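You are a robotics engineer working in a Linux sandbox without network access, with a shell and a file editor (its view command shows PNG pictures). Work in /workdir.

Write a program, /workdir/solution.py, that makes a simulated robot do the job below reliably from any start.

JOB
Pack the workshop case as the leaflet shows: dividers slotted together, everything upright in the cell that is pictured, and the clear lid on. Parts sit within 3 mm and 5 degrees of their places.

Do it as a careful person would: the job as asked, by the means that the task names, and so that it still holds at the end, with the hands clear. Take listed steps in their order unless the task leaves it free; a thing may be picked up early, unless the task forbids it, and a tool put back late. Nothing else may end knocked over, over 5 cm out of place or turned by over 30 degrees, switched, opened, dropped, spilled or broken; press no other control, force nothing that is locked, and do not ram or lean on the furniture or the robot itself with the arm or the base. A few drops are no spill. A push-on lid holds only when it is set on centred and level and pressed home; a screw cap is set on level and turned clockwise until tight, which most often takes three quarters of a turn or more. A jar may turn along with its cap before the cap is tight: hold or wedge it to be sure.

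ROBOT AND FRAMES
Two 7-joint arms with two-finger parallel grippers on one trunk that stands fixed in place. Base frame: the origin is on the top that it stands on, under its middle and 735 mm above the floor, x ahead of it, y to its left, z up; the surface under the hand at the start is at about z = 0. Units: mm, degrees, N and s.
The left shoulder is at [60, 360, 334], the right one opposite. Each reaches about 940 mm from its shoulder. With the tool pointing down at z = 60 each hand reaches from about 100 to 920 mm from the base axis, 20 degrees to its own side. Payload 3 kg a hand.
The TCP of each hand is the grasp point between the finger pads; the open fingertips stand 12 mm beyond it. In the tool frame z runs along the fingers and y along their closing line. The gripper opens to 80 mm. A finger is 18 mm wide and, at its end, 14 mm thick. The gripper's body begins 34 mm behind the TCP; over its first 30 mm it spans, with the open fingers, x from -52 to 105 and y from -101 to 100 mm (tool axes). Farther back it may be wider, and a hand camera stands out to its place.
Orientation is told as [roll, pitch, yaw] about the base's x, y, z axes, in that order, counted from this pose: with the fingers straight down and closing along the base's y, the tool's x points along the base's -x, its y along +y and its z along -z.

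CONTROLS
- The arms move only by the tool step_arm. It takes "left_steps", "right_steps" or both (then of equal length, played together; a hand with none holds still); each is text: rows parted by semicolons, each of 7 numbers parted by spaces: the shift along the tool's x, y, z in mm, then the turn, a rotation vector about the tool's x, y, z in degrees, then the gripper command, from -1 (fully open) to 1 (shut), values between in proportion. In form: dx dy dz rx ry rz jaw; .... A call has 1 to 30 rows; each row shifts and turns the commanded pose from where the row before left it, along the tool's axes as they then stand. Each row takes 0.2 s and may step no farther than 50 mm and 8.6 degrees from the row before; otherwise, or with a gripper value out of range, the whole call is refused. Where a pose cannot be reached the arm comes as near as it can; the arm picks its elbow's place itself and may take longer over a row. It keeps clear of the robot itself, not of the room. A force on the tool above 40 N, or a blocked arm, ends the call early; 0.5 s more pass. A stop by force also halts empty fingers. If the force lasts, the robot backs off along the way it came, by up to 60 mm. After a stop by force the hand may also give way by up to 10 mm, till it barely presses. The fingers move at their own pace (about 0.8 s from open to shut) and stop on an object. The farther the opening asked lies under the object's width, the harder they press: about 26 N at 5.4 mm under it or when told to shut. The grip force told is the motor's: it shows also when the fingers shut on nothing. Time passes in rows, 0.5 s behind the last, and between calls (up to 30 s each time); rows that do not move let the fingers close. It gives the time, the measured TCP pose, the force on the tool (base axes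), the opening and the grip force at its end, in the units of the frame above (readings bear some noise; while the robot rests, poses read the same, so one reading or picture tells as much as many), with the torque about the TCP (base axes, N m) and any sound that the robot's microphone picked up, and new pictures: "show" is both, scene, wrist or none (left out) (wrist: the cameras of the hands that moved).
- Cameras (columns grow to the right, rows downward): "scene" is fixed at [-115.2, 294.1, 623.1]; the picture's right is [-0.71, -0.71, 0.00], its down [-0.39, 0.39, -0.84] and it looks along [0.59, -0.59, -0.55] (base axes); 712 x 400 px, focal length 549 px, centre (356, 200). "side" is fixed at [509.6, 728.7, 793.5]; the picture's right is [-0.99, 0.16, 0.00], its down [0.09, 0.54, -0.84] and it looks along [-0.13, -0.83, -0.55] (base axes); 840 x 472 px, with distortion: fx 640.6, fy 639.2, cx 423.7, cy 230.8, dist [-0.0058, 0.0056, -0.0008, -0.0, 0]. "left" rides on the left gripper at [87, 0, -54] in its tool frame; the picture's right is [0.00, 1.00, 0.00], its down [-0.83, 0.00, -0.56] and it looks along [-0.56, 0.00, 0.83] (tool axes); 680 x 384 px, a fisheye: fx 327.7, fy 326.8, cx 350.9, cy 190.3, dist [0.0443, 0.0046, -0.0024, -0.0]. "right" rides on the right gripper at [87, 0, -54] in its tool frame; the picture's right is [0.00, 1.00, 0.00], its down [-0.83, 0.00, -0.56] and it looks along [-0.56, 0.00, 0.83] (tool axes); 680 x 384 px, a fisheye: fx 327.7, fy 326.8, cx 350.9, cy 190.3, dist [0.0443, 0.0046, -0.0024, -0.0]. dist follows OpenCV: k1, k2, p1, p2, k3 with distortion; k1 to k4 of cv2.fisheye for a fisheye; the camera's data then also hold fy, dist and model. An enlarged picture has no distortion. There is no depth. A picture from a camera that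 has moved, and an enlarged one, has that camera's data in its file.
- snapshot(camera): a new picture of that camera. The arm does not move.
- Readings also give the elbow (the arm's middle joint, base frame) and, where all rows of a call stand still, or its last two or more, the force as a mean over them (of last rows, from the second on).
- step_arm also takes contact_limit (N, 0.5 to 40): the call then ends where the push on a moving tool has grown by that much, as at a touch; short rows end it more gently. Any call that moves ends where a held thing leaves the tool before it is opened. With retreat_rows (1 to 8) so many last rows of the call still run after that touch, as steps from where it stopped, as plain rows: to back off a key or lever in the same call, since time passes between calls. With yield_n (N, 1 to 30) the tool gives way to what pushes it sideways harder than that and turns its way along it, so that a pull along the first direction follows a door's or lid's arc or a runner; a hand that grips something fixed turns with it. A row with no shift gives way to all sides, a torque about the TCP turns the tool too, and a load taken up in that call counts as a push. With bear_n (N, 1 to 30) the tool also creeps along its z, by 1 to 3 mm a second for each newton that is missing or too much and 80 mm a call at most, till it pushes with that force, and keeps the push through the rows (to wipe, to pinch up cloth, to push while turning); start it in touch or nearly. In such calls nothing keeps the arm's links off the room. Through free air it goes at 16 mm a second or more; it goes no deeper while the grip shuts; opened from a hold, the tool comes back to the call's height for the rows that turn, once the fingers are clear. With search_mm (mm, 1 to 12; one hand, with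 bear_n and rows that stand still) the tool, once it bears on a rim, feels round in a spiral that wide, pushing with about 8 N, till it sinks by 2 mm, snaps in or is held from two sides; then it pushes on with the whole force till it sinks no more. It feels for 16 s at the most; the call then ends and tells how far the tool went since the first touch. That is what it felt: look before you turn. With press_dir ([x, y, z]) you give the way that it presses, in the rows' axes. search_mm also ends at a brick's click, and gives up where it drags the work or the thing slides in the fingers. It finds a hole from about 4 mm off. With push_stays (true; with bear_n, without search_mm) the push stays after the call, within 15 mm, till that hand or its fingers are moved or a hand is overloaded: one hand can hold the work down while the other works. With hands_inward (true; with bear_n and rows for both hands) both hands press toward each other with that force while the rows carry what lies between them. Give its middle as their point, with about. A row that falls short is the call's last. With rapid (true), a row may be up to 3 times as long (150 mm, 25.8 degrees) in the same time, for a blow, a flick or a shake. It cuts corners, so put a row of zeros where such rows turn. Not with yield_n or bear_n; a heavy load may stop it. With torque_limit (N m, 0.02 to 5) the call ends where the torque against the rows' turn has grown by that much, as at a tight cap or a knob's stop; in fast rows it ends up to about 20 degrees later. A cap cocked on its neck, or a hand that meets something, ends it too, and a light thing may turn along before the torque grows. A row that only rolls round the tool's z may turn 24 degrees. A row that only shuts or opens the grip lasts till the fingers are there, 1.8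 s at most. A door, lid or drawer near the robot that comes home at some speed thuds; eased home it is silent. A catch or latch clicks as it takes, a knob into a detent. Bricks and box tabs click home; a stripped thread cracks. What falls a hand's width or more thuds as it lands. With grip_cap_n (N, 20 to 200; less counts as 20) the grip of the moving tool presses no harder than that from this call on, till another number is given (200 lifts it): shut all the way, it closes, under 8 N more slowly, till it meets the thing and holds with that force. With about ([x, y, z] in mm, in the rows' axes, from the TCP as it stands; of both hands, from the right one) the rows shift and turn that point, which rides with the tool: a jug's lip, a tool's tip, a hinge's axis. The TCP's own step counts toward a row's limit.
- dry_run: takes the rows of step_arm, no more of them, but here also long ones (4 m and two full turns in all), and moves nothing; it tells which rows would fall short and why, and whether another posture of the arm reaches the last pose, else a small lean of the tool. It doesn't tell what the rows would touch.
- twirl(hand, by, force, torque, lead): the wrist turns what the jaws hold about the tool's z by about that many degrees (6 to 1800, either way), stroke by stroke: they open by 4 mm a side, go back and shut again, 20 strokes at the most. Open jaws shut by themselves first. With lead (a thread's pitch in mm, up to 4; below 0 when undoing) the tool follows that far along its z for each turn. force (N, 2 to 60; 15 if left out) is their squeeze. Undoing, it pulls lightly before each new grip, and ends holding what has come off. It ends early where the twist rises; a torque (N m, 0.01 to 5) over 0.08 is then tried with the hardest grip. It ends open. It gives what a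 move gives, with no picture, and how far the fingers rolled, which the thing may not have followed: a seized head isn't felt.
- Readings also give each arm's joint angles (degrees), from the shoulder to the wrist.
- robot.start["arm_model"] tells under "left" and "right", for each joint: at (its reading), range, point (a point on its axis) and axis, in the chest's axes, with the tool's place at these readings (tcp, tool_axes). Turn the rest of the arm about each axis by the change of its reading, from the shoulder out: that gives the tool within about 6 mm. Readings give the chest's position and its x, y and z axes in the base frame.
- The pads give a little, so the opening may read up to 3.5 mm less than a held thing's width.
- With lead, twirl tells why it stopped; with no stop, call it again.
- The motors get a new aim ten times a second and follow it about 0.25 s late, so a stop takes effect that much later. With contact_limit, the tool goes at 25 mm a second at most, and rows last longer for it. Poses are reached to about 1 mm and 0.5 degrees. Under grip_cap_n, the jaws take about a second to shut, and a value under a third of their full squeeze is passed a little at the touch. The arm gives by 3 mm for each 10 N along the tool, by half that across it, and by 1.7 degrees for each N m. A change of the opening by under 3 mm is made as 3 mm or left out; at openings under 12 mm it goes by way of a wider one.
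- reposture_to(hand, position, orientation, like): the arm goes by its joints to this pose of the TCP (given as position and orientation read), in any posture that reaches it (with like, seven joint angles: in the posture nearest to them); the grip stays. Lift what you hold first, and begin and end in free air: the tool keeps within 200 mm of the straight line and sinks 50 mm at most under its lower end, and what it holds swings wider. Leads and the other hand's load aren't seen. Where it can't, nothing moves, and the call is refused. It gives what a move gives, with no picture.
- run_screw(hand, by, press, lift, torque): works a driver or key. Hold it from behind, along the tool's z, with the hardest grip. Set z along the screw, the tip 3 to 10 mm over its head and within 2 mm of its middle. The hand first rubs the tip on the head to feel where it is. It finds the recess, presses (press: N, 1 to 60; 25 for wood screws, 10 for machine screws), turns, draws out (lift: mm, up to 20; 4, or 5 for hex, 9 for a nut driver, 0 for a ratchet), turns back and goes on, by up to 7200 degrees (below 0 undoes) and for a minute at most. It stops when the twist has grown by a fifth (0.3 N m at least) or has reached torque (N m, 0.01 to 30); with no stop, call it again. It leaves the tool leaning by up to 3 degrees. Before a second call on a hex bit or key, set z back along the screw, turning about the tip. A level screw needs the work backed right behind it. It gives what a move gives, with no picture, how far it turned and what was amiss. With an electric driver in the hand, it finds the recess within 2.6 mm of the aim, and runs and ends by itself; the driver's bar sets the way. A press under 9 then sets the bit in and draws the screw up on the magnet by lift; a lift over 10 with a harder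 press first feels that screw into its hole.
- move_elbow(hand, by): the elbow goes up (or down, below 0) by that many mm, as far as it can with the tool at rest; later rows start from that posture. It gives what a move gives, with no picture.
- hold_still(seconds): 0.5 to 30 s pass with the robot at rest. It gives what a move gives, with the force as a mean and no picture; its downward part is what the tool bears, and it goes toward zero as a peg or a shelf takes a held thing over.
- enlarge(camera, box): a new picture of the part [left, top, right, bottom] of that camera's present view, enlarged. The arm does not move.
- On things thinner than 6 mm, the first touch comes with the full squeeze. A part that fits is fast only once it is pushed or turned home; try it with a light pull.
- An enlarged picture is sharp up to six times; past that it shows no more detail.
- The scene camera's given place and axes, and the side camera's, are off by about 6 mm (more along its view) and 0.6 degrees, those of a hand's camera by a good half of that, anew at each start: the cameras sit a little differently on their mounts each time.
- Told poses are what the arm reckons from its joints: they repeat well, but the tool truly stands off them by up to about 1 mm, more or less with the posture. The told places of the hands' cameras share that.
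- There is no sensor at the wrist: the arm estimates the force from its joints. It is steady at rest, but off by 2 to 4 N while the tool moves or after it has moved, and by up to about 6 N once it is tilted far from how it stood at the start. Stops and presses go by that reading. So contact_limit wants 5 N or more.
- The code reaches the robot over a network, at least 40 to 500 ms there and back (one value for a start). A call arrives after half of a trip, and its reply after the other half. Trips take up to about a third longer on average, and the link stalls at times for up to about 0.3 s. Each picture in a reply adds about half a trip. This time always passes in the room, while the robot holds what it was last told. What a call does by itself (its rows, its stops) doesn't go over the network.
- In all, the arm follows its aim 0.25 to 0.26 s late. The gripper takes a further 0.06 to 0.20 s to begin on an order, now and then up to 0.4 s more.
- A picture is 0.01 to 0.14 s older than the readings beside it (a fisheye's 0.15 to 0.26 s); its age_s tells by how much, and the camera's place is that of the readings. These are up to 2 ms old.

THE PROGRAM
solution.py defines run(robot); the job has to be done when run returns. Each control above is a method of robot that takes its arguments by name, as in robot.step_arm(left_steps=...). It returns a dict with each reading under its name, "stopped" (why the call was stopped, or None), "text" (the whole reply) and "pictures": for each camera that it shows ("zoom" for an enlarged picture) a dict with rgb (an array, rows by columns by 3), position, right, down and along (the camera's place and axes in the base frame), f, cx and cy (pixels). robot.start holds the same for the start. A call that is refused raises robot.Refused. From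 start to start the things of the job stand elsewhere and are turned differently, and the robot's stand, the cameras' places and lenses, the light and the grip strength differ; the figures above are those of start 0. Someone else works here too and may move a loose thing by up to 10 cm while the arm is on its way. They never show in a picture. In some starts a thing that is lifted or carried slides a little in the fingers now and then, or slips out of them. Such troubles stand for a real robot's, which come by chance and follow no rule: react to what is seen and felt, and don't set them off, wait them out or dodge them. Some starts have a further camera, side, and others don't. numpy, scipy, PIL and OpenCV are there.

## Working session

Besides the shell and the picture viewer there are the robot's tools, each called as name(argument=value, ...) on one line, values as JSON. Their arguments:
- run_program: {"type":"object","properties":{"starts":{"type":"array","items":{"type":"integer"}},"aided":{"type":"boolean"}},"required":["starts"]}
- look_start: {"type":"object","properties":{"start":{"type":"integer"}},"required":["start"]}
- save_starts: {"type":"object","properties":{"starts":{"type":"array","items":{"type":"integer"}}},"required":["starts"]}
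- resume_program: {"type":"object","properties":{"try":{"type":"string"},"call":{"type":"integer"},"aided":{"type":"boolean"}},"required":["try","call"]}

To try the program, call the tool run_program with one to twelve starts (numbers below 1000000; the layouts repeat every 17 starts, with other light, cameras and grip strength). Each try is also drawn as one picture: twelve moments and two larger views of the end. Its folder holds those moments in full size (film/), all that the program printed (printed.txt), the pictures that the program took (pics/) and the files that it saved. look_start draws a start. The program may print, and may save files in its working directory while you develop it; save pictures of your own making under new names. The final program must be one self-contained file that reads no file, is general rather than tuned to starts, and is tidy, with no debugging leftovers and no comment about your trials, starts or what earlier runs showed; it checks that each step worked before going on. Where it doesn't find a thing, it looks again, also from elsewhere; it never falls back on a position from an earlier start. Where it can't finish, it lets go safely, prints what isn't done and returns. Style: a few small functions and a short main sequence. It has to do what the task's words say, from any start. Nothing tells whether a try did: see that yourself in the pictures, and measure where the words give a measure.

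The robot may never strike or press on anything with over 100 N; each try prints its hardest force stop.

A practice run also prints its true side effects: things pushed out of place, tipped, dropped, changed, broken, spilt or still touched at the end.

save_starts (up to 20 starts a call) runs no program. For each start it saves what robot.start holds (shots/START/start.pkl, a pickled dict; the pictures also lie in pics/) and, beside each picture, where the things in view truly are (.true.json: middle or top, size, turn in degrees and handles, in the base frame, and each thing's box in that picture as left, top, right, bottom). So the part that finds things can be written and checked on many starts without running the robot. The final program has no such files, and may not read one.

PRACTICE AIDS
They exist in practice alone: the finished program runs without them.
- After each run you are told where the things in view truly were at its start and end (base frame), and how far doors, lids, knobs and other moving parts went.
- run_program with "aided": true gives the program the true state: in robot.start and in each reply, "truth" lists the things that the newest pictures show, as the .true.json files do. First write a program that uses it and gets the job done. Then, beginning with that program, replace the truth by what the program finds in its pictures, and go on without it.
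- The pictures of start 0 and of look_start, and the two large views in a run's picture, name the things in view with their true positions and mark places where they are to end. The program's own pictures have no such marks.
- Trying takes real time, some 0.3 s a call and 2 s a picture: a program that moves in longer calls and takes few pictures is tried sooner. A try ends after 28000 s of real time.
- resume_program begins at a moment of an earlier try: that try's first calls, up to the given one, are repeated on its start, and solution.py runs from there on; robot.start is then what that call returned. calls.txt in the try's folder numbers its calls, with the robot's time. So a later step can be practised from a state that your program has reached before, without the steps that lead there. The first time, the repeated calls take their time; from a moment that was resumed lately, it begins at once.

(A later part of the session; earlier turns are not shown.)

View /workdir/v/all_scene.png

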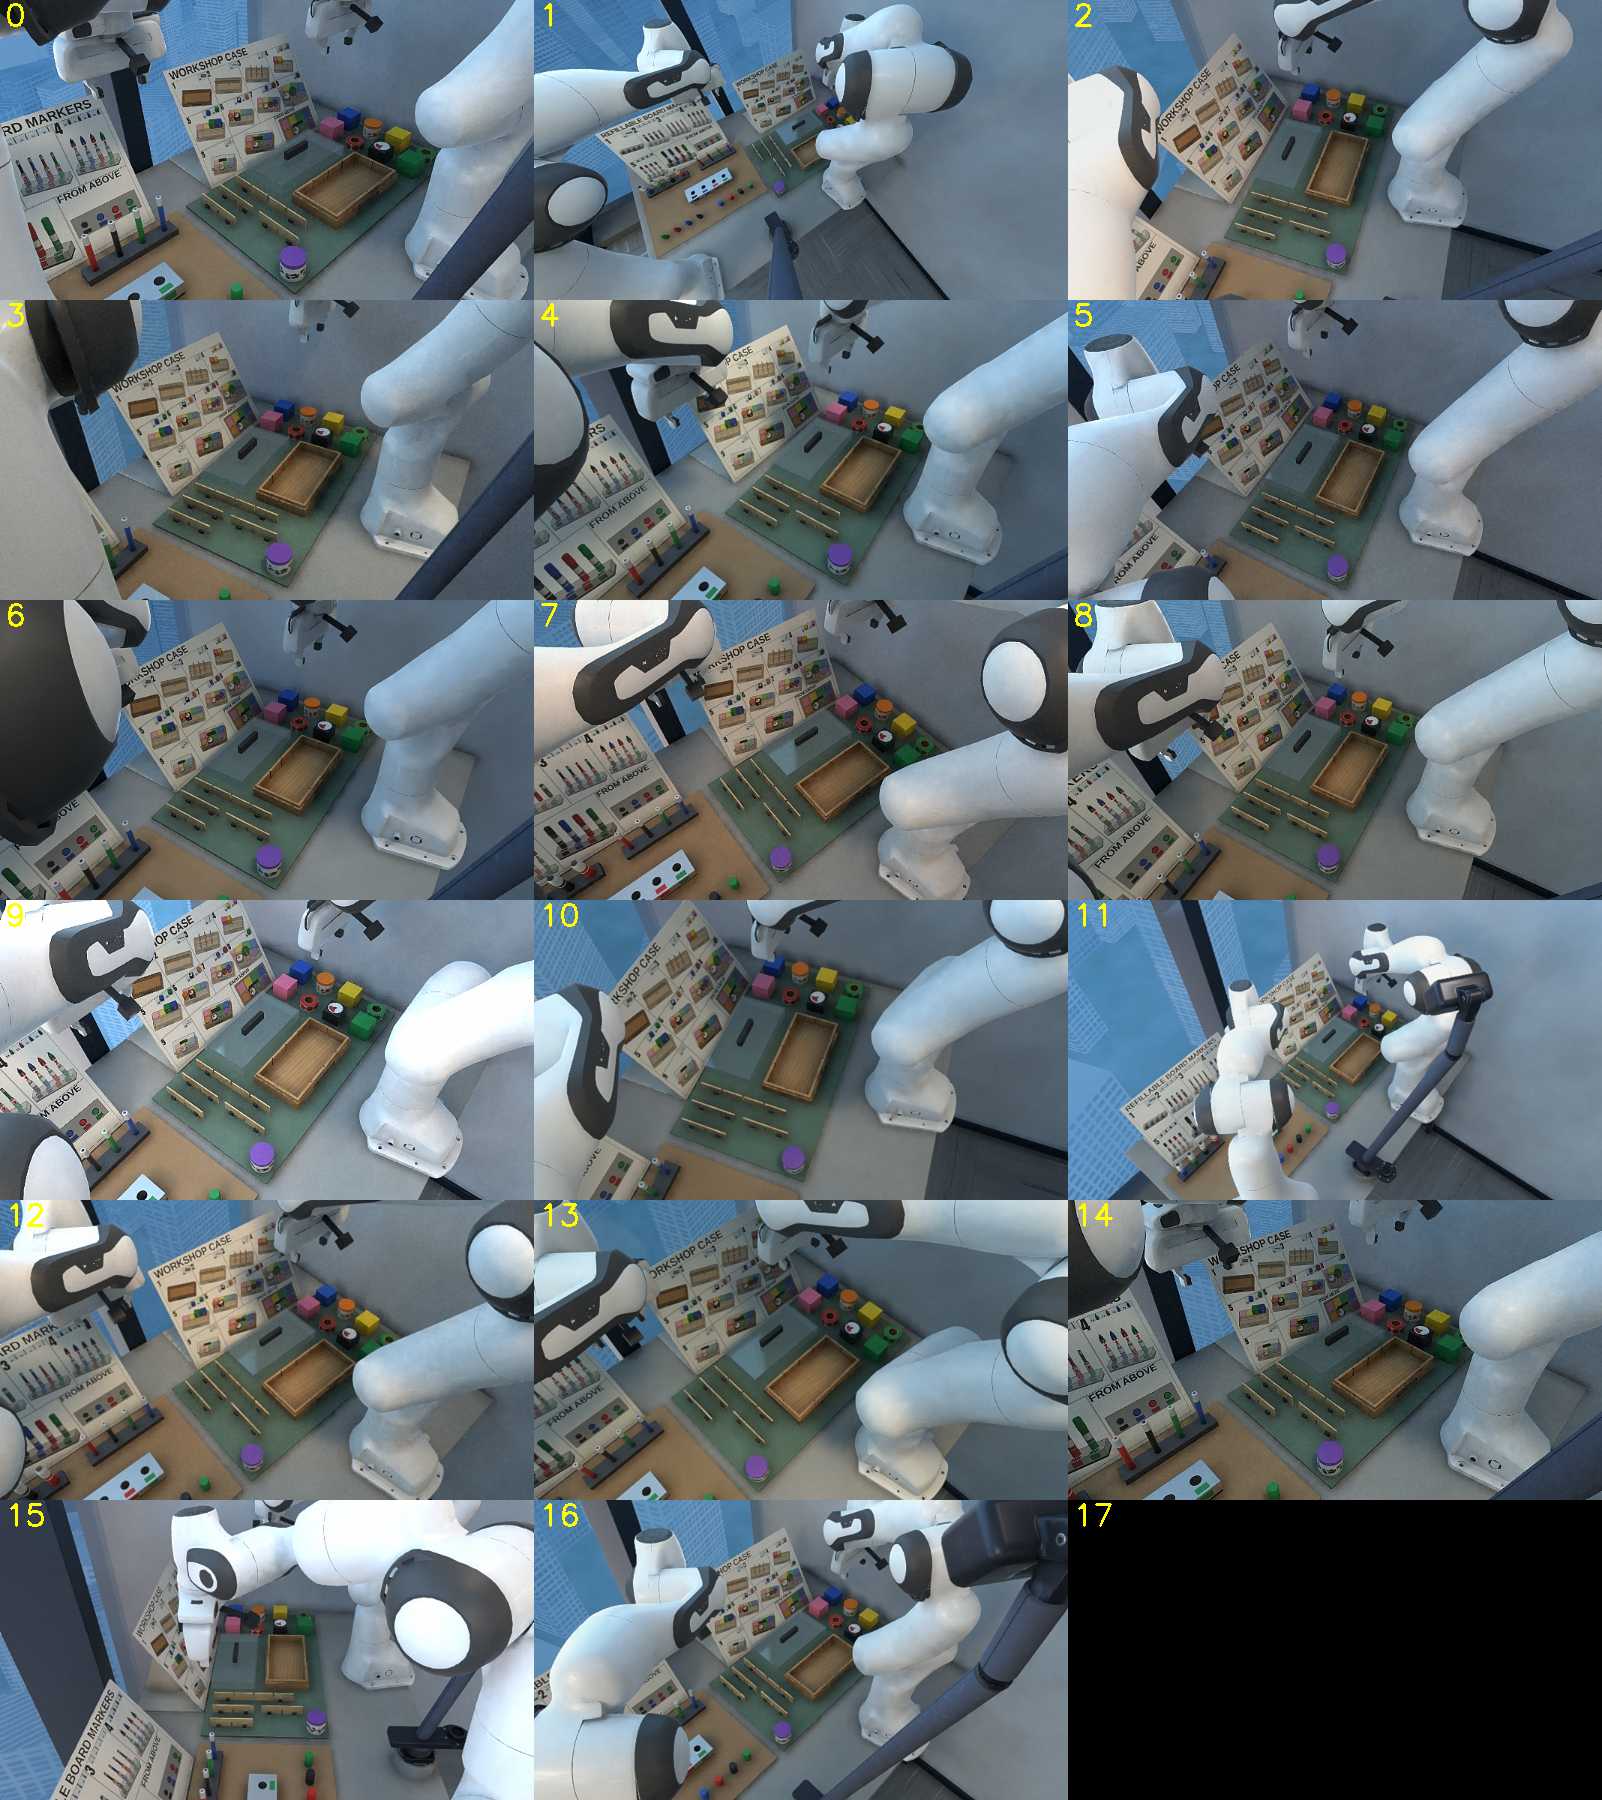

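View /workdir/v/all_right.png

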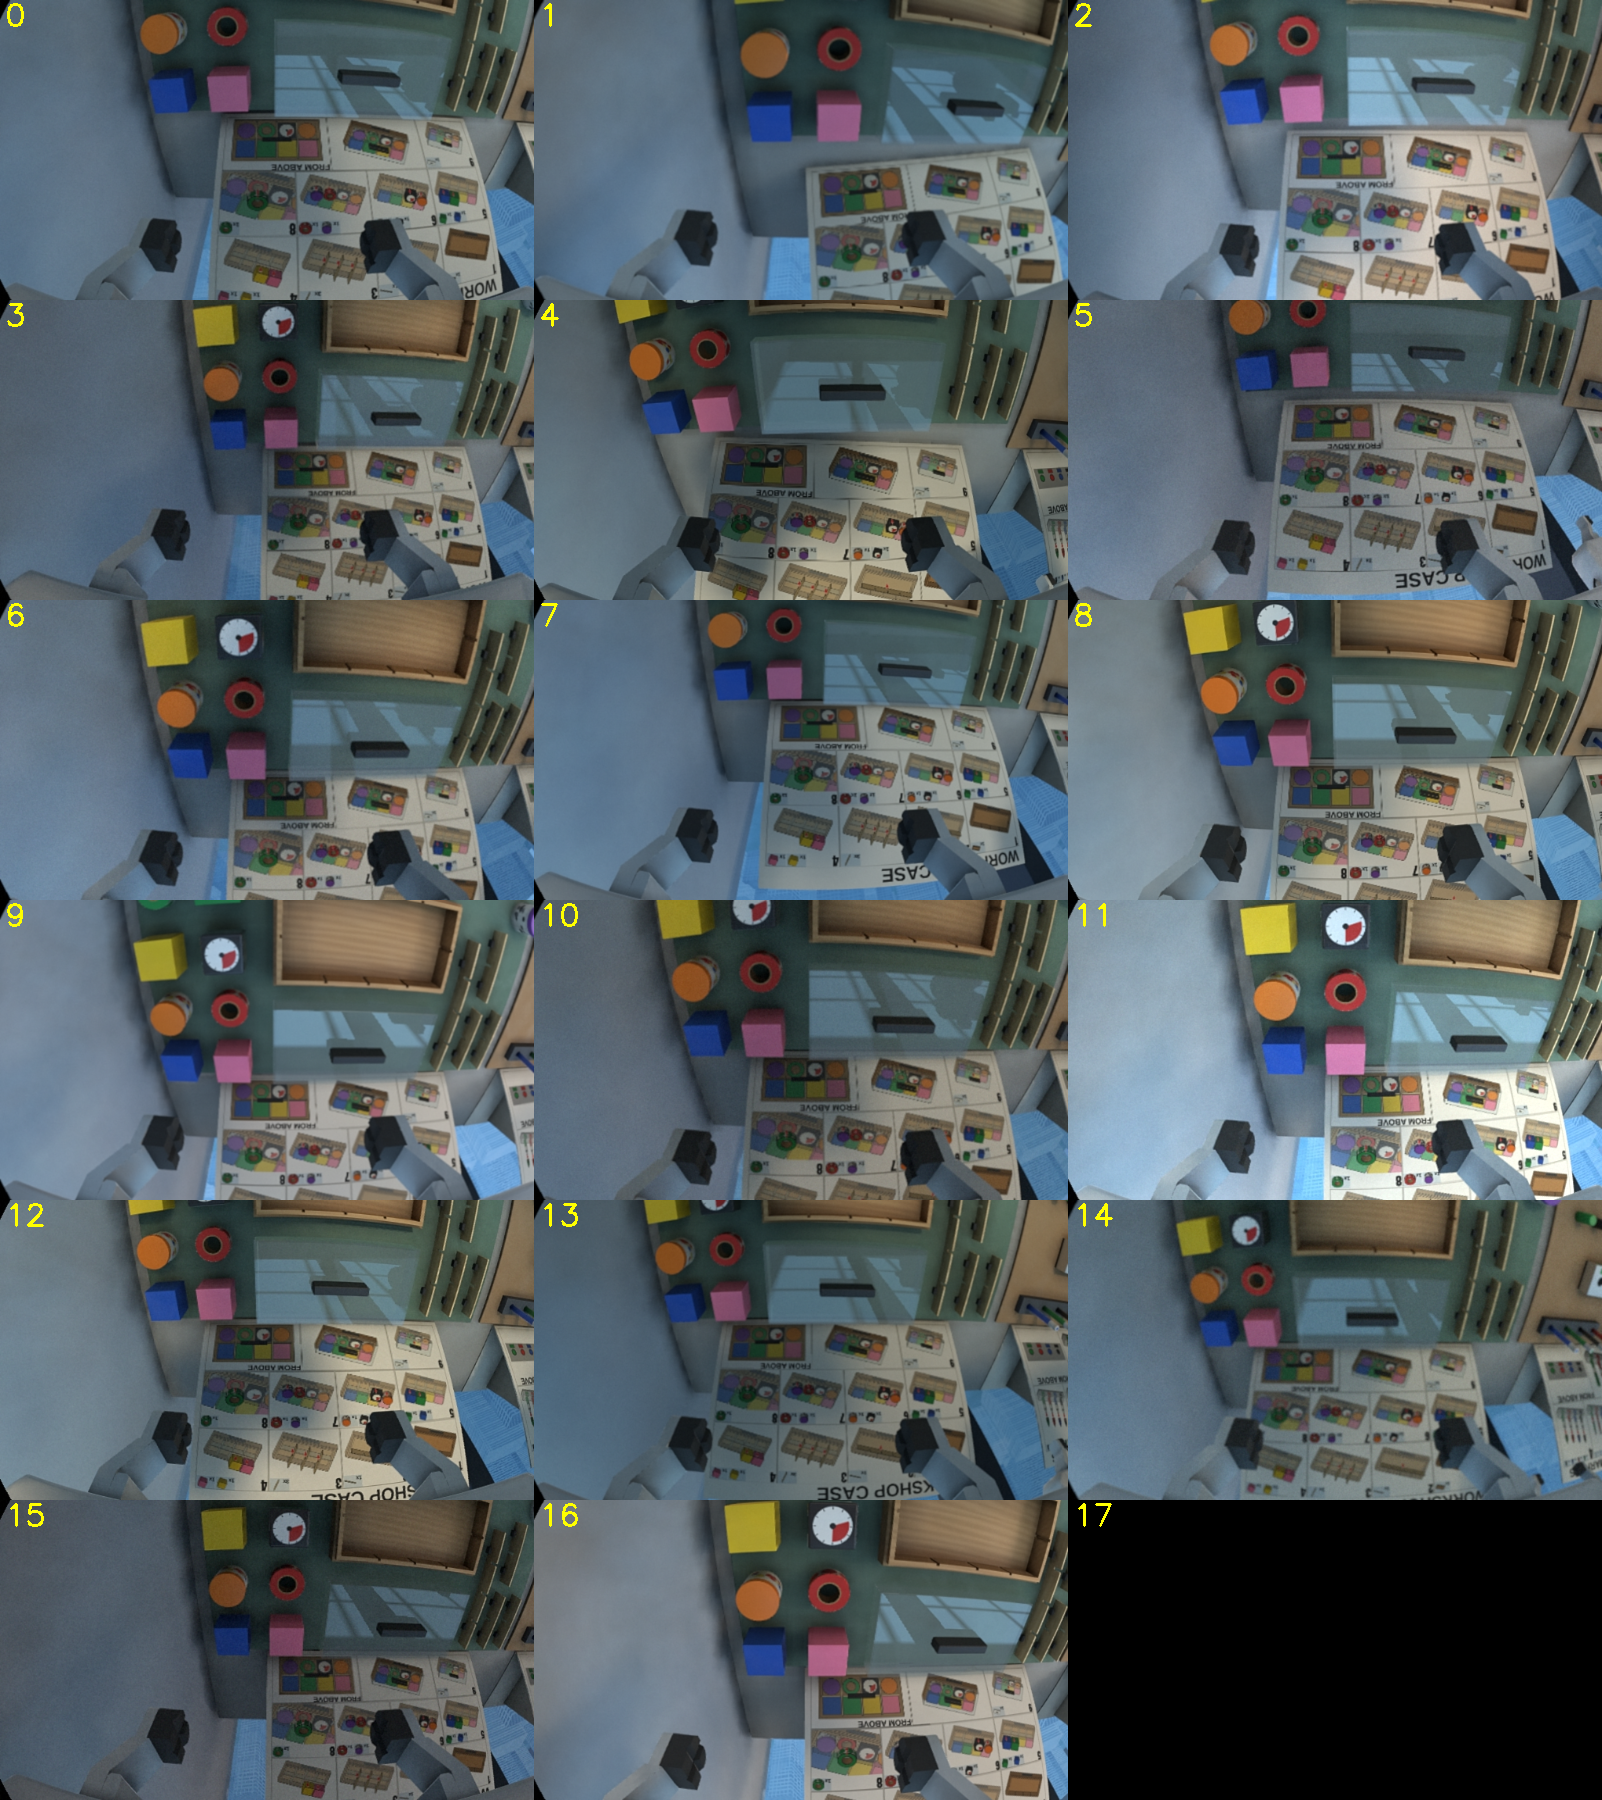

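```bash
cd /workdir; cat > lib.py <<'E'
import numpy as np, cv2, json, pickle
from scipy.spatial.transform import Rotation as Rot
DOWN=np.diag([-1.,1.,-1.])
def rot(rpy): return Rot.from_euler('xyz',rpy,degrees=True).as_matrix()@DOWN
class Arm:
    def __init__(s,robot,hand='right'):
        s.r=robot;s.h=hand;s.last=robot.start
        s.p=np.array(robot.start[hand+'_position'],float);s.R=rot(robot.start[hand+'_orientation']);s.jaw=robot.start[hand+'_finger_gap']
        s.jaw=80
    def go(s,p,rpy=None,gap=None,step=45,show='none',**kw):
        p=np.array(p,float);R=s.R if rpy is None else rot(rpy)
        if gap is not None: s.jaw=gap
        rv=Rot.from_matrix(s.R.T@R).as_rotvec(degrees=True)
        n=max(1,int(np.ceil(max(np.linalg.norm(p-s.p)/step,np.linalg.norm(rv)/8))))
        rows=[];Rc=s.R.copy()
        for i in range(n):
            d=Rc.T@(p-s.p)/n
            rows.append(' '.join('%.3f'%v for v in [*d,*(rv/n),1-s.jaw/40]))
            Rc=Rc@Rot.from_rotvec(rv/n,degrees=True).as_matrix()
        for i in range(0,n,30):
            s.last=s.r.step_arm(**{s.h+'_steps':';'.join(rows[i:i+30])},show=show,**kw)
        s.p=p;s.R=R
        l=s.last
        print('go',p,rpy,'->',l[s.h+'_position'],l[s.h+'_orientation'],l[s.h+'_wrist_force'],l[s.h+'_finger_gap'],l['stopped'],l[s.h+'_joint angles'])
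        return l
E
cat lib.py > solution.py; cat >> solution.py <<'E'
def run(robot):
    a=Arm(robot)
    print(robot.start.get('truth'))
    r=a.go([430,-370,300],[0,-15,0],show='wrist')
    print(r['text'])
    r=robot.enlarge(camera='right',box=[150,20,530,384]); print(r['text']); print({k:v for k,v in r['pictures']['zoom'].items() if k!='rgb'}, r['pictures']['zoom']['rgb'].shape)
    r=a.go([400,-370,250],[0,30,0],show='wrist')
    robot.enlarge(camera='right',box=[170,60,510,300])
    r=a.go([330,-170,200],[0,20,0],show='wrist')
    robot.enlarge(camera='right',box=[170,20,510,300])
    r=a.go([350,-590,250],[0,25,0],show='wrist')
    robot.enlarge(camera='right',box=[170,20,510,300])
    robot.enlarge(camera='scene',box=[215,40,440,250])
    robot.enlarge(camera='scene',box=[260,225,420,335])
    robot.enlarge(camera='side',box=[335,280,485,360])
E
```

```text
(no output)
```

run_program(starts=[0], aided=true)

```text
start 0: the program ran to its end; ended at 12 s after 11 calls; force stops 0; side effects: none; picture: runs/003_start0/film.png
truly, at the start (base frame, mm): workshop case middle [307.0, -370.0, 25.0], turned -90.0 degrees; long divider middle [402.0, -205.0, 22.0], turned 0.0 degrees; short divider middle [457.0, -155.0, 22.0], turned 0.0 degrees; short divider middle [457.0, -105.0, 22.0], turned 0.0 degrees; short divider middle [322.0, -155.0, 22.0], turned 0.0 degrees; pink note cube middle [492.0, -550.0, 31.0], turned -90.0 degrees; yellow note cube middle [327.0, -632.0, 31.0], turned -90.0 degrees; green note cube middle [242.0, -550.0, 31.0], turned -90.0 degrees; blue note cube middle [492.0, -632.0, 31.0], turned -90.0 degrees; pin tub middle [409.0, -632.0, 31.0], turned -90.0 degrees; timer middle [327.0, -550.0, 28.0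], turned -90.0 degrees; magnet tub middle [232.0, -102.0, 31.0], turned -90.0 degrees; red sticker roll middle [409.0, -550.0, 19.0], turned -90.0 degrees; green sticker roll middle [242.0, -632.0, 19.0], turned -90.0 degrees; clear lid middle [467.0, -370.0, 37.0], turned -90.0 degrees; blue ink cartridge middle [487.0, 15.0, 60.0], turned -90.0 degrees
truly, at the end (base frame, mm): workshop case middle [307.0, -370.0, 25.0], turned -90.0 degrees; long divider middle [402.0, -205.0, 22.0], turned 0.0 degrees; short divider middle [457.0, -155.0, 22.0], turned 0.0 degrees; short divider middle [457.0, -105.0, 22.0], turned 0.0 degrees; short divider middle [322.0, -155.0, 22.0], turned 0.0 degrees; pink note cube middle [492.0, -550.0, 31.0], turned -90.0 degrees; yellow note cube middle [327.0, -632.0, 31.0], turned -90.0 degrees; green note cube middle [242.0, -550.0, 31.0], turned -90.0 degrees; blue note cube middle [492.0, -632.0, 31.0], turned -90.0 degrees; pin tub middle [409.0, -632.0, 31.0], turned -90.0 degrees; timer middle [327.0, -550.0, 28.0], turned -90.0 degrees; magnet tub middle [232.0, -102.0, 31.0], turned -90.0 degrees; red sticker roll middle [409.0, -550.0, 19.0], turned -90.0 degrees; green sticker roll middle [242.0, -632.0, 19.0], turned -90.0 degrees; clear lid middle [467.0, -370.0, 37.0], turned -90.0 degrees; blue ink cartridge middle [487.0, 15.0, 60.0], turned -90.0 degrees
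 {'name': 'timer', 'centre': [327.0, -550.0, 28.0], 'size': [50.0, 50.0, 40.0], 'yaw': -90.0, 'tilt': 0, 'foot_top_z': [8.0, 48.0]}, {'name': 'magnet tub', 'centre': [232.0, -102.0, 31.0], 'size': [50.0, 50.0, 45.0], 'yaw': -90.0, 'tilt': 0, 'foot_top_z': [8.0, 53.0]}, {'name': 'red sticker roll', 'centre': [409.0, -550.0, 19.0], 'size': [50.0, 50.0, 22.0], 'yaw': -90.0, 'tilt': 0, 'foot_top_z': [8.0, 30.0]}, {'name': 'green sticker roll', 'centre': [242.0, -632.0, 19.0], 'size': [50.0, 50.0, 22.0], 'yaw': -90.0, 'tilt': 0, 'foot_top_z': [8.0, 30.0]}, {'name': 'clear lid', 'centre': [467.0, -370.0, 37.0], 'size': [241.0, 129.0, 57.0], 'yaw': -90.0, 'tilt': 0, 'foot_top_z': [8.0, 65.0]}, {'name': 'blue ink cartridge', 'centre': [487.0, 15.0, 60.0], 'size': [12.0, 12.0, 103.0], 'yaw': -90.0, 'tilt': 0, 'foot_top_z': [8.0, 111.0]}]
go [ 430. -370.  300.] [0, -15, 0] -> [429.6, -369.6, 300.2] [-0.4, -15.0, 0.2] [-0.4, 0.2, 0.7] 80.0 None [-9.5, -38.2, 8.9, 163.4, 8.7, 39.8, -7.9]
t: 1.3
left_position: [608.3, -11.7, 303.8]
left_orientation: [0.0, 0.1, 0.0]
left_wrist_force: [0.1, 0.0, -0.1]
left_ft_torque: [-0.01, 0.01, 0.02]
left_finger_gap: 80.0
left_finger_force: 0.1
left_joint angles: [29.6, 21.4, 5.3, 93.7, -2.0, 65.1, 35.4]
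left_elbow: [223.0, 259.0, 597.9]
right_position: [429.6, -369.6, 300.2]
right_orientation: [-0.4, -15.0, 0.2]
right_wrist_force: [-0.4, 0.2, 0.7]
right_ft_torque: [-0.02, -0.24, 0.1]
right_finger_gap: 80.0
right_finger_force: 0.1
right_joint angles: [-9.5, -38.2, 8.9, 163.4, 8.7, 39.8, -7.9]
right_elbow: [-67.0, -326.1, 633.0]
right joints allow a turn about the tool's z of: [170.0, -250.0]
chest position: [0.1, -0.0, 334.1]
chest axes: [[1.0, -0.0001, 0.0], [0.0001, 1.0, 0.0], [0.0, 0.0, 1.0]]
1.42 times; it has an f, cx and cy of its own
{'position': array([ 333.2, -369.9,  330.7]), 'right': array([-0.0026,  1.    , -0.004 ]), 'down': array([0.6553, 0.0047, 0.7554]), 'along': array([ 7.554e-01, -6.000e-04, -6.553e-01]), 'f': 466.9, 'cx': 364.3, 'cy': 314.0, 'age_s': 0.215} (680, 680, 3)
go [ 400. -370.  250.] [0, 30, 0] -> [399.8, -370.0, 250.7] [0.1, 29.9, 0.2] [-1.7, -1.2, 0.8] 80.0 None [-12.6, -11.2, 11.1, 141.4, 1.0, 79.5, -2.9]
go [ 330. -170.  200.] [0, 20, 0] -> [329.7, -169.9, 200.7] [-0.3, 19.9, -0.1] [0.0, -0.2, 1.2] 80.0 None [4.3, -17.3, 27.0, 154.5, 19.6, 60.6, 16.4]
go [ 350. -590.  250.] [0, 25, 0] -> [349.9, -590.5, 250.4] [0.0, 25.1, 0.1] [-1.0, 0.3, -0.2] 80.0 None [-27.2, -11.7, -5.0, 142.4, -14.8, 71.5, -24.4]
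```

```bash
cd /workdir; ls -R runs/003_start0; cat runs/003_start0/calls.txt | cut -c1-200; cat runs/003_start0/pics/002*.json
```

```text
runs/003_start0:
calls.txt
film
film.png
pics
printed.txt
solution.py

runs/003_start0/film:
00_0s.png
01_0s.png
02_6s.png
03_6s.png
04_6s.png
05_6s.png
06_12s.png
07_12s.png
08_12s.png
09_12s.png
10_12s.png
11_12s.png

runs/003_start0/pics:
000_left.json
000_left.png
000_right.json
000_right.png
000_scene.json
000_scene.png
000_side.json
000_side.png
001_right.json
001_right.png
002_zoom.json
002_zoom.png
003_right.json
003_right.png
004_zoom.json
004_zoom.png
005_right.json
005_right.png
007_zoom.json
007_zoom.png
008_right.json
008_right.png
009_zoom.json
009_zoom.png
010_zoom.json
010_zoom.png
011_zoom.json
011_zoom.png
013_zoom.json
013_zoom.png
1 1.3 s step_arm
2 1.8 s enlarge
3 4.0 s step_arm
4 4.5 s enlarge
5 6.5 s step_arm
6 7.0 s enlarge
7 10.1 s step_arm
8 10.6 s enlarge
9 11.1 s enlarge
10 11.6 s enlarge
11 12.0 s enlarge
{"position": [333.2, -369.9, 330.7], "right": [-0.0026, 1.0, -0.004], "down": [0.6553, 0.0047, 0.7554], "along": [0.7554, -0.0006, -0.6553], "f": 466.9, "cx": 364.3, "cy": 314.0, "age_s": 0.215}
```

View /workdir/runs/003_start0/film.png

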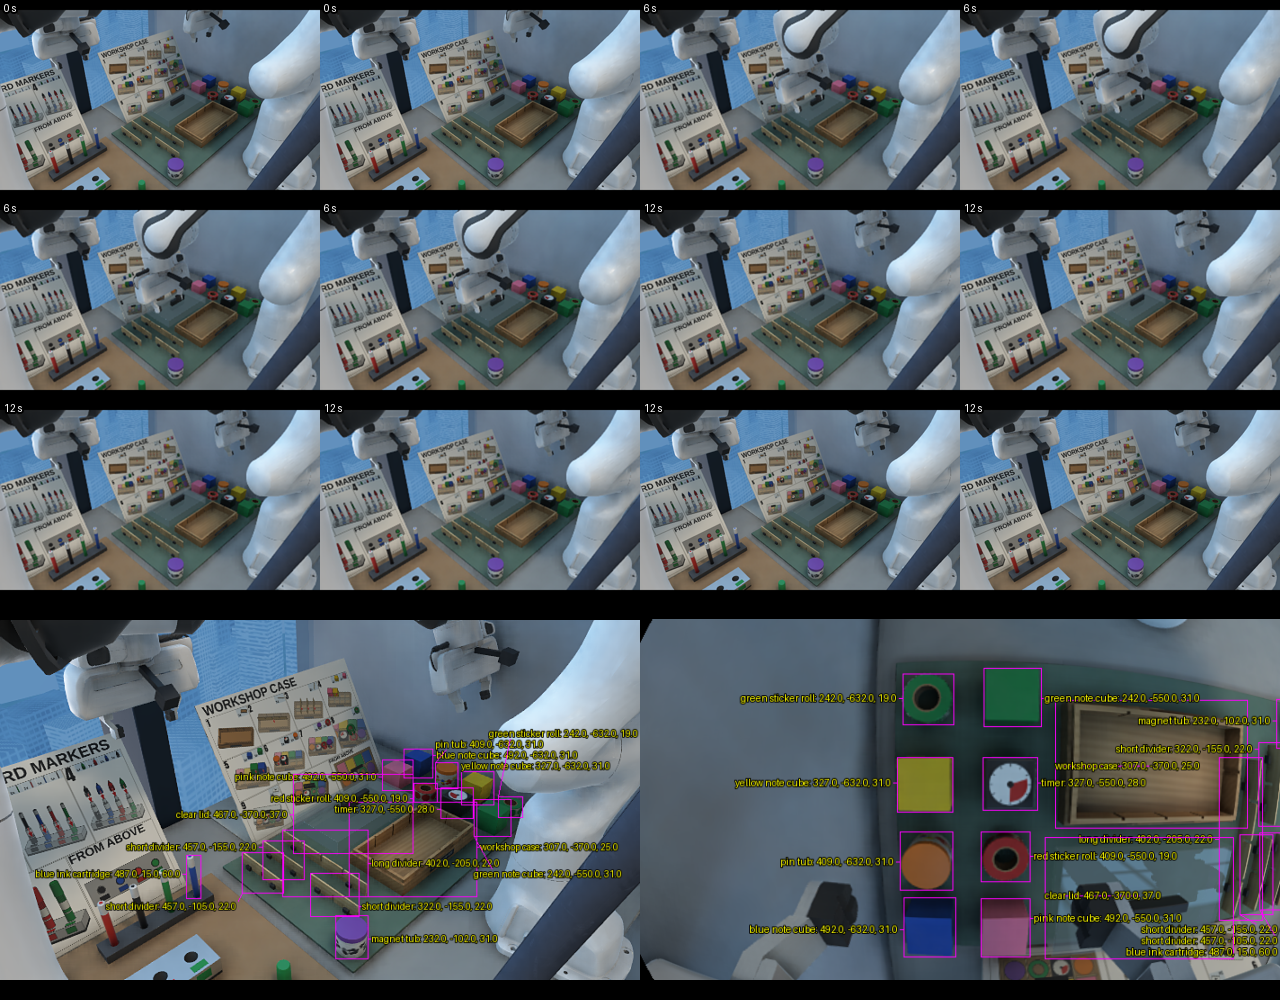

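```bash
cd /workdir; python3 -c "
import cv2,numpy as np
d='runs/003_start0/pics/'
i=cv2.imread(d+'002_zoom.png');cv2.imwrite('v/a.png',cv2.resize(i[::-1,::-1],None,fx=1.8,fy=1.8,interpolation=cv2.INTER_CUBIC))
"
```

```text
(no output)
```

View /workdir/v/a.png

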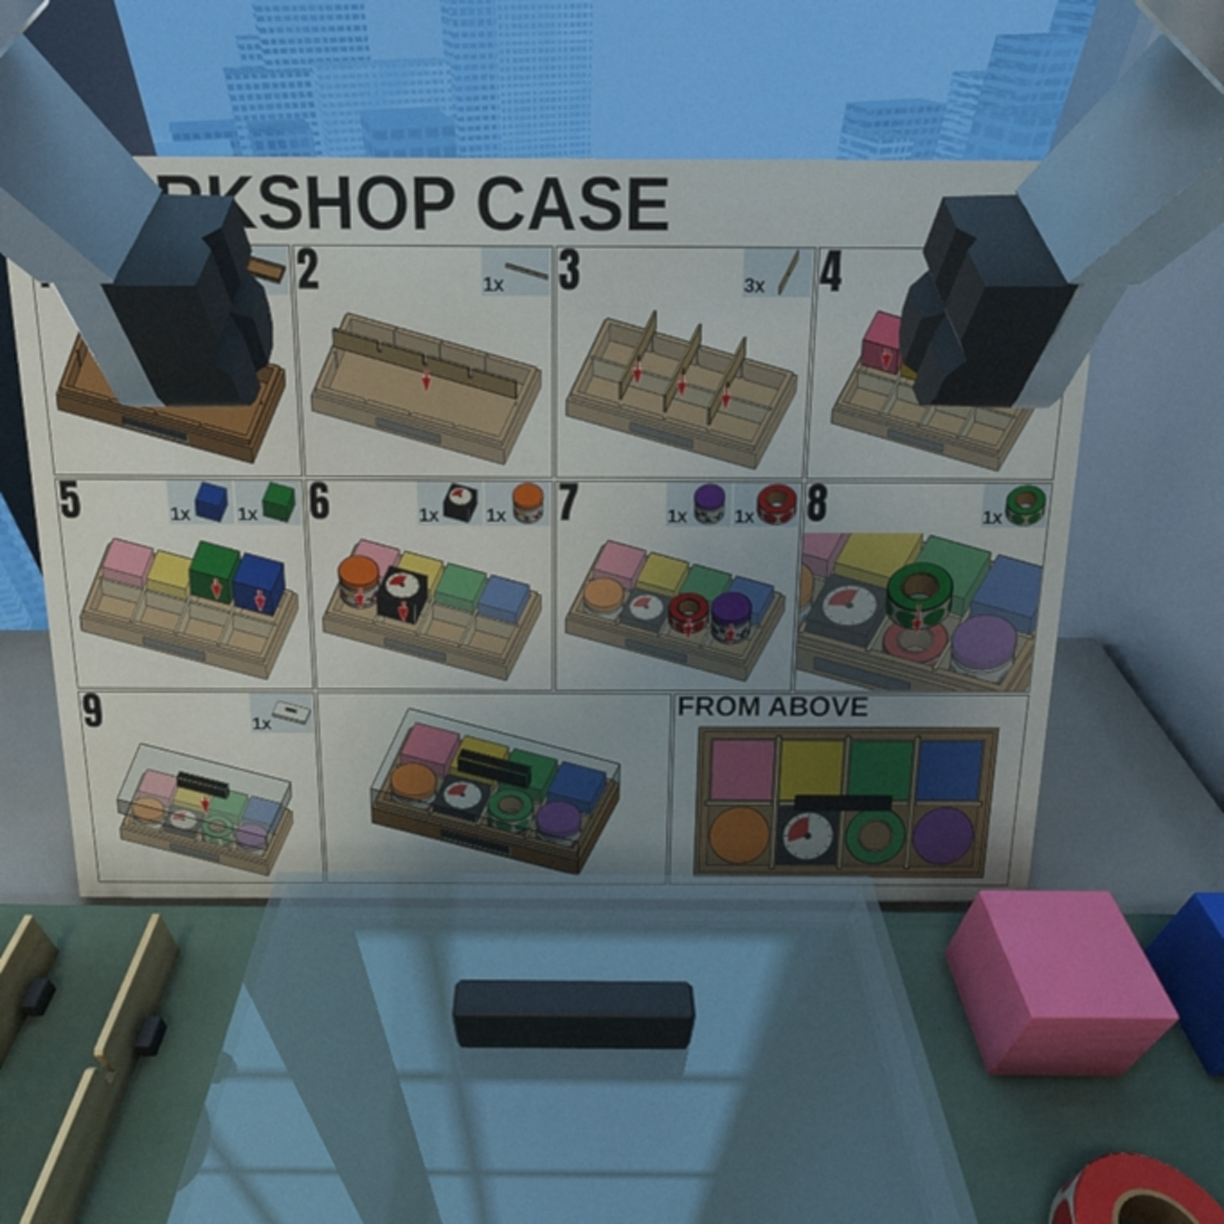

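View /workdir/runs/003_start0/pics/004_zoom.png

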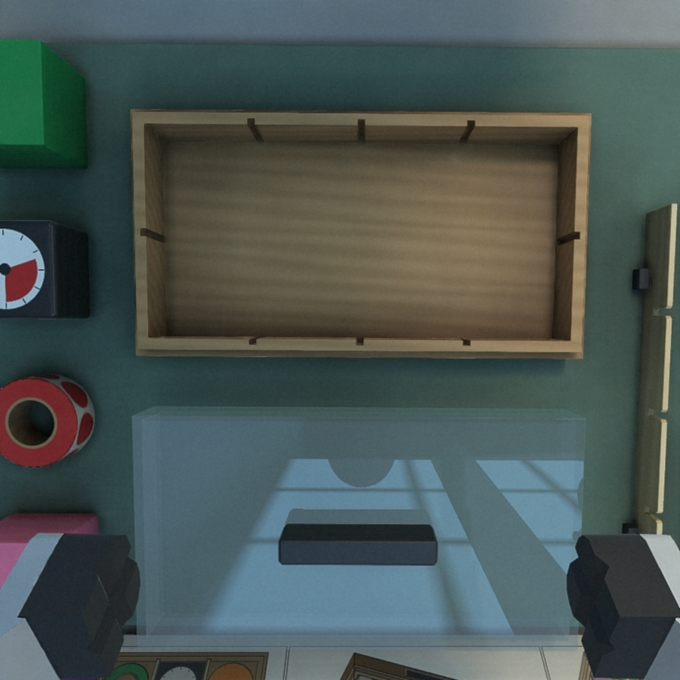

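View /workdir/runs/003_start0/pics/007_zoom.png

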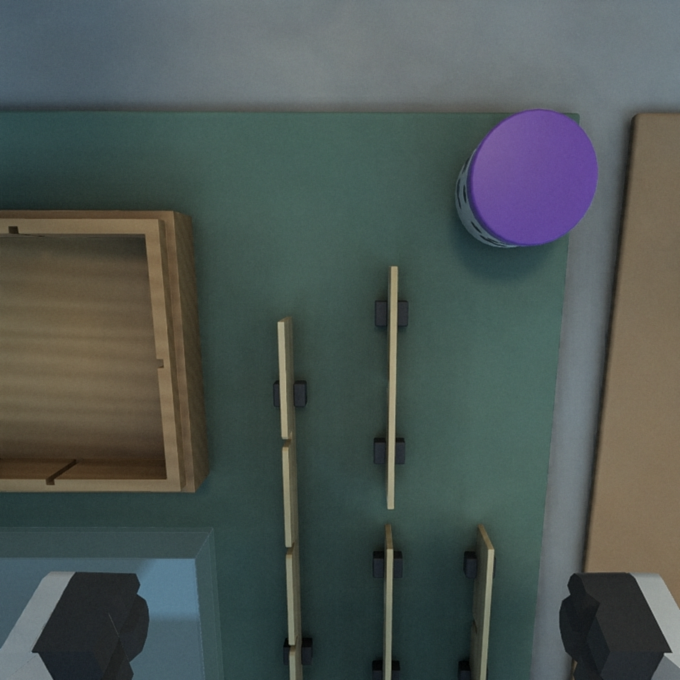

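View /workdir/runs/003_start0/pics/011_zoom.png

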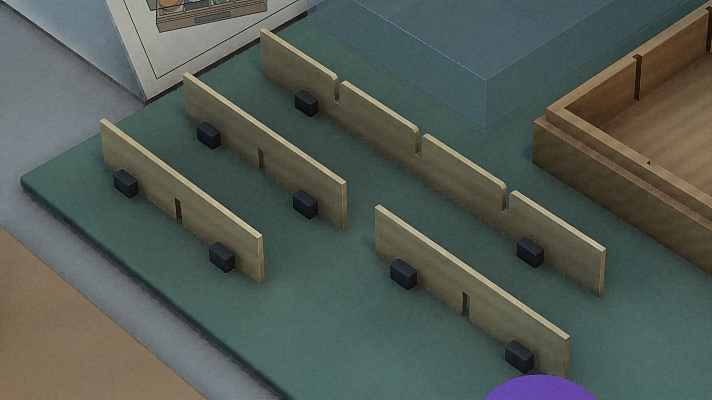

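View /workdir/runs/003_start0/pics/013_zoom.png

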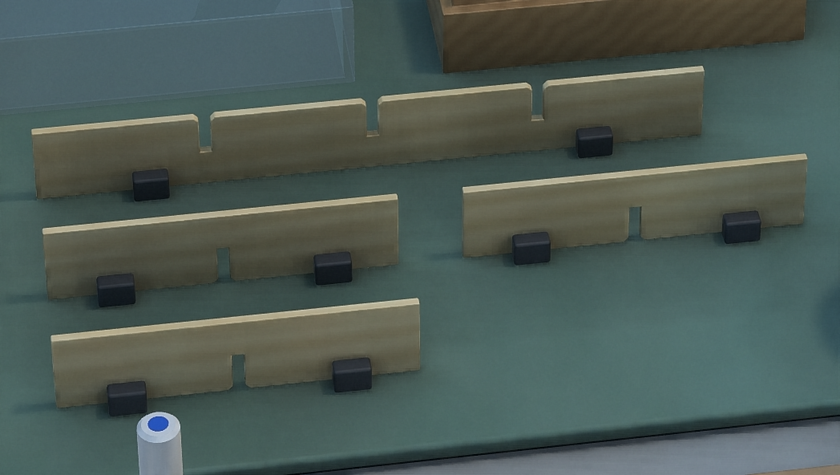

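```bash
cd /workdir; cat lib.py > solution.py; cat >> solution.py <<'E'
CAM=np.array([87,0,-54.]);AL=np.array([-.56,0,.8285])
def aim(a,target,dist,rpy,show='none'):
    R=rot(rpy); p=np.array(target)-R@(CAM+AL*dist)
    return a.go(p,rpy,show=show)
def run(robot):
    a=Arm(robot)
    def z(box=[0,0,680,384],cam='right'):
        robot.hold_still(seconds=0.5)
        r=robot.enlarge(camera=cam,box=box); p=r['pictures']['zoom']
        print('   zoom',p['rgb'].shape,p['f'],p['cx'],p['cy'],r['right_position'],r['right_orientation'])
    c=[307,-370,42]
    aim(a,c,260,[0,34,0],'wrist'); z([180,90,520,290]); z(); z([100,0,600,250])
    aim(a,c,260,[0,20,0]); z([180,90,520,290])
    aim(a,c,260,[0,0,0]); z([180,90,520,290])
    aim(a,c,280,[0,20,90]); z([200,30,500,330])
    aim(a,c,280,[0,20,0])
    aim(a,c,280,[0,20,-90]); z([200,30,500,330])
    aim(a,c,260,[0,34,0])
    aim(a,[307,-257,42],170,[0,34,0]); z([290,130,410,250])
    aim(a,[307,-483,42],170,[0,34,0]); z([290,130,410,250])
    aim(a,[250,-370,42],170,[0,34,0]); z([290,130,410,250])
    aim(a,[250,-257,42],170,[0,34,0]); z([290,130,410,250])
    aim(a,[409,-550,30],190,[0,34,0]); z([290,130,410,250])
    aim(a,[327,-550,48],190,[0,34,0]); z([290,130,410,250])
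    aim(a,[467,-370,65],250,[0,15,0]); z([180,90,520,290])
    a.go([400,-200,200],[0,0,0])
    z([0,0,712,400],'scene'); z([250,30,450,230],'scene')
    a.go([400,-200,200],[0,0,0],gap=0,show='wrist'); z([230,230,470,384])
    a.go([400,-200,200],[0,0,90],gap=50);z([230,230,470,384])
    z([250,30,450,230],'scene');z([0,0,840,472],'side')
E
```

```text
(no output)
```

run_program(starts=[0])

```text
start 0: the program crashed; ended at 4 s after 3 calls; force stops 0; side effects: none; picture: runs/004_start0/film.png
truly, at the start (base frame, mm): workshop case middle [307.0, -370.0, 25.0], turned -90.0 degrees; long divider middle [402.0, -205.0, 22.0], turned 0.0 degrees; short divider middle [457.0, -155.0, 22.0], turned 0.0 degrees; short divider middle [457.0, -105.0, 22.0], turned 0.0 degrees; short divider middle [322.0, -155.0, 22.0], turned 0.0 degrees; pink note cube middle [492.0, -550.0, 31.0], turned -90.0 degrees; yellow note cube middle [327.0, -632.0, 31.0], turned -90.0 degrees; green note cube middle [242.0, -550.0, 31.0], turned -90.0 degrees; blue note cube middle [492.0, -632.0, 31.0], turned -90.0 degrees; pin tub middle [409.0, -632.0, 31.0], turned -90.0 degrees; timer middle [327.0, -550.0, 28.0], turned -90.0 degrees; magnet tub middle [232.0, -102.0, 31.0], turned -90.0 degrees; red sticker roll middle [409.0, -550.0, 19.0], turned -90.0 degrees; green sticker roll middle [242.0, -632.0, 19.0], turned -90.0 degrees; clear lid middle [467.0, -370.0, 37.0], turned -90.0 degrees; blue ink cartridge middle [487.0, 15.0, 60.0], turned -90.0 degrees
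truly, at the end (base frame, mm): workshop case middle [307.0, -370.0, 25.0], turned -90.0 degrees; long divider middle [402.0, -205.0, 22.0], turned 0.0 degrees; short divider middle [457.0, -155.0, 22.0], turned 0.0 degrees; short divider middle [457.0, -105.0, 22.0], turned 0.0 degrees; short divider middle [322.0, -155.0, 22.0], turned 0.0 degrees; pink note cube middle [492.0, -550.0, 31.0], turned -90.0 degrees; yellow note cube middle [327.0, -632.0, 31.0], turned -90.0 degrees; green note cube middle [242.0, -550.0, 31.0], turned -90.0 degrees; blue note cube middle [492.0, -632.0, 31.0], turned -90.0 degrees; pin tub middle [409.0, -632.0, 31.0], turned -90.0 degrees; timer middle [327.0, -550.0, 28.0], turned -90.0 degrees; magnet tub middle [232.0, -102.0, 31.0], turned -90.0 degrees; red sticker roll middle [409.0, -550.0, 19.0], turned -90.0 degrees; green sticker roll middle [242.0, -632.0, 19.0], turned -90.0 degrees; clear lid middle [467.0, -370.0, 37.0], turned -90.0 degrees; green work board middle [367.0, -370.0, 9.0], turned -90.0 degrees
go [ 348.6777248  -370.          208.58365873] [0, 34, 0] -> [347.9, -369.4, 208.8] [0.0, 33.9, 0.1] [0.9, 0.3, -0.6] 80.0 None [-12.2, -12.7, 10.9, 150.5, 1.1, 75.8, -2.9]
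Traceback (most recent call last):
  File "solution.py", line 37, in run
    aim(a,c,260,[0,34,0],'wrist'); z([180,90,520,290]); z(); z([100,0,600,250])
                                   ~^^^^^^^^^^^^^^^^^^
  File "solution.py", line 35, in z
    print('   zoom',p['rgb'].shape,p['f'],p['cx'],p['cy'],r['right_position'],r['right_orientation'])
                                                          ~^^^^^^^^^^^^^^^^^^
KeyError: 'right_position'
```

```bash
cd /workdir; sed -i "s/        robot.hold_still(seconds=0.5)/        h=robot.hold_still(seconds=0.5)/; s/r\['right_position'\],r\['right_orientation'\])/h['right_position'],h['right_orientation'],p['position'],list(r))/" solution.py
```

```text
(no output)
```

run_program(starts=[0], aided=true)

```text
start 0: the program ran to its end; ended at 74 s after 57 calls; force stops 0; side effects: none; picture: runs/005_start0/film.png
truly, at the start (base frame, mm): workshop case middle [307.0, -370.0, 25.0], turned -90.0 degrees; long divider middle [402.0, -205.0, 22.0], turned 0.0 degrees; short divider middle [457.0, -155.0, 22.0], turned 0.0 degrees; short divider middle [457.0, -105.0, 22.0], turned 0.0 degrees; short divider middle [322.0, -155.0, 22.0], turned 0.0 degrees; pink note cube middle [492.0, -550.0, 31.0], turned -90.0 degrees; yellow note cube middle [327.0, -632.0, 31.0], turned -90.0 degrees; green note cube middle [242.0, -550.0, 31.0], turned -90.0 degrees; blue note cube middle [492.0, -632.0, 31.0], turned -90.0 degrees; pin tub middle [409.0, -632.0, 31.0], turned -90.0 degrees; timer middle [327.0, -550.0, 28.0], turned -90.0 degrees; magnet tub middle [232.0, -102.0, 31.0], turned -90.0 degrees; red sticker roll middle [409.0, -550.0, 19.0], turned -90.0 degrees; green sticker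 roll middle [242.0, -632.0, 19.0], turned -90.0 degrees; clear lid middle [467.0, -370.0, 37.0], turned -90.0 degrees; blue ink cartridge middle [487.0, 15.0, 60.0], turned -90.0 degrees
truly, at the end (base frame, mm): workshop case middle [307.0, -370.0, 25.0], turned -90.0 degrees; long divider middle [402.0, -205.0, 22.0], turned 0.0 degrees; short divider middle [457.0, -155.0, 22.0], turned 0.0 degrees; short divider middle [457.0, -105.0, 22.0], turned 0.0 degrees; short divider middle [322.0, -155.0, 22.0], turned 0.0 degrees; pink note cube middle [492.0, -550.0, 31.0], turned -90.0 degrees; yellow note cube middle [327.0, -632.0, 31.0], turned -90.0 degrees; green note cube middle [242.0, -550.0, 31.0], turned -90.0 degrees; blue note cube middle [492.0, -632.0, 31.0], turned -90.0 degrees; pin tub middle [409.0, -632.0, 31.0], turned -90.0 degrees; timer middle [327.0, -550.0, 28.0], turned -90.0 degrees; magnet tub middle [232.0, -102.0, 31.0], turned -90.0 degrees; red sticker roll middle [409.0, -550.0, 19.0], turned -90.0 degrees; green sticker roll middle [242.0, -632.0, 19.0], turned -90.0 degrees; clear lid middle [467.0, -370.0, 37.0], turned -90.0 degrees; green work board middle [367.0, -370.0, 9.0], turned -90.0 degrees
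341.5 [466.7, -549.1, 89.6] [-0.1, 47.0, 0.0] [ 447.8 -549.1  190.5] ['stopped', 'text', '5.54 times; it has an f, cx and cy of its own', 'truth', 'pictures']
go [ 368.7456052  -550.          144.58326289] [0, 34, 0] -> [390.4, -550.3, 125.9] [0.0, 47.0, 0.0] [-1.1, -0.2, -1.3] 80.0 None [-39.3, 19.5, 17.3, 128.2, -20.9, 79.9, -7.9]
   zoom (680, 680, 3) 1816.2 344.7 341.5 [390.4, -550.2, 125.9] [0.0, 47.0, 0.0] [ 371.2 -550.4  226.7] ['stopped', 'text', '5.54 times; it has an f, cx and cy of its own', 'truth', 'pictures']
go [ 455.43759749 -370.          226.62480154] [0, 15, 0] -> [492.9, -369.1, 186.9] [0.0, 27.8, 0.0] [-1.6, -0.5, -0.1] 80.0 None [-28.5, 9.6, 27.9, 128.2, -4.6, 71.3, 2.8]
   zoom (680, 680, 3) 585.9 342.0 340.5 [492.9, -369.6, 185.9] [-0.1, 28.0, 0.1] [ 442.3 -369.5  274.7] ['stopped', 'text', '1.79 times; it has an f, cx and cy of its own', 'truth', 'pictures']
go [ 400. -200.  200.] [0, 0, 0] -> [432.2, -199.7, 172.8] [-0.1, 12.8, 0.1] [0.2, -0.5, 0.4] 80.0 None [-16.2, -3.3, 38.3, 146.1, 8.8, 48.8, 15.1]
   zoom (400, 712, 3) 548.6 356.0 200.0 [432.5, -200.1, 173.0] [0.0, 12.9, 0.1] [-115.2  294.1  623.1] ['stopped', 'text', '1.00 times; it has an f, cx and cy of its own', 'truth', 'pictures']
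   zoom (400, 712, 3) 1097.1 368.0 340.0 [432.5, -200.1, 173.0] [0.0, 12.9, 0.1] [-115.2  294.1  623.1] ['stopped', 'text', '2.00 times; it has an f, cx and cy of its own', 'truth', 'pictures']
go [ 400. -200.  200.] [0, 0, 0] -> [432.5, -200.2, 173.0] [0.0, 12.9, 0.1] [0.1, -0.5, 0.4] 0.0 None [-16.3, -3.3, 38.2, 146.1, 9.0, 48.9, 14.9]
   zoom (680, 680, 3) 796.5 342.5 16.1 [432.5, -200.1, 173.0] [0.0, 12.9, 0.1] [ 360.6 -200.5  245.4] ['stopped', 'text', '2.43 times; it has an f, cx and cy of its own', 'truth', 'pictures']
go [ 400. -200.  200.] [0, 0, 90] -> [433.1, -199.7, 172.5] [12.8, 0.1, 90.3] [-0.3, -0.5, -1.0] 49.6 None [-11.6, -2.9, 33.6, 146.0, 8.2, 48.7, -74.6]
   zoom (680, 680, 3) 796.5 342.5 16.1 [433.2, -200.1, 172.3] [12.9, 0.1, 90.1] [ 445.9 -286.7  225.8] ['stopped', 'text', '2.43 times; it has an f, cx and cy of its own', 'truth', 'pictures']
   zoom (400, 712, 3) 1097.1 368.0 340.0 [433.2, -200.1, 172.3] [12.9, 0.1, 90.1] [-115.2  294.1  623.1] ['stopped', 'text', '2.00 times; it has an f, cx and cy of its own', 'truth', 'pictures']
   zoom (475, 840, 3) 639.3 423.6 231.5 [433.2, -200.1, 172.3] [12.9, 0.1, 90.1] [509.6 728.7 793.5] ['stopped', 'text', '1.00 times; it has an f, cx and cy of its own', 'truth', 'pictures']
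```

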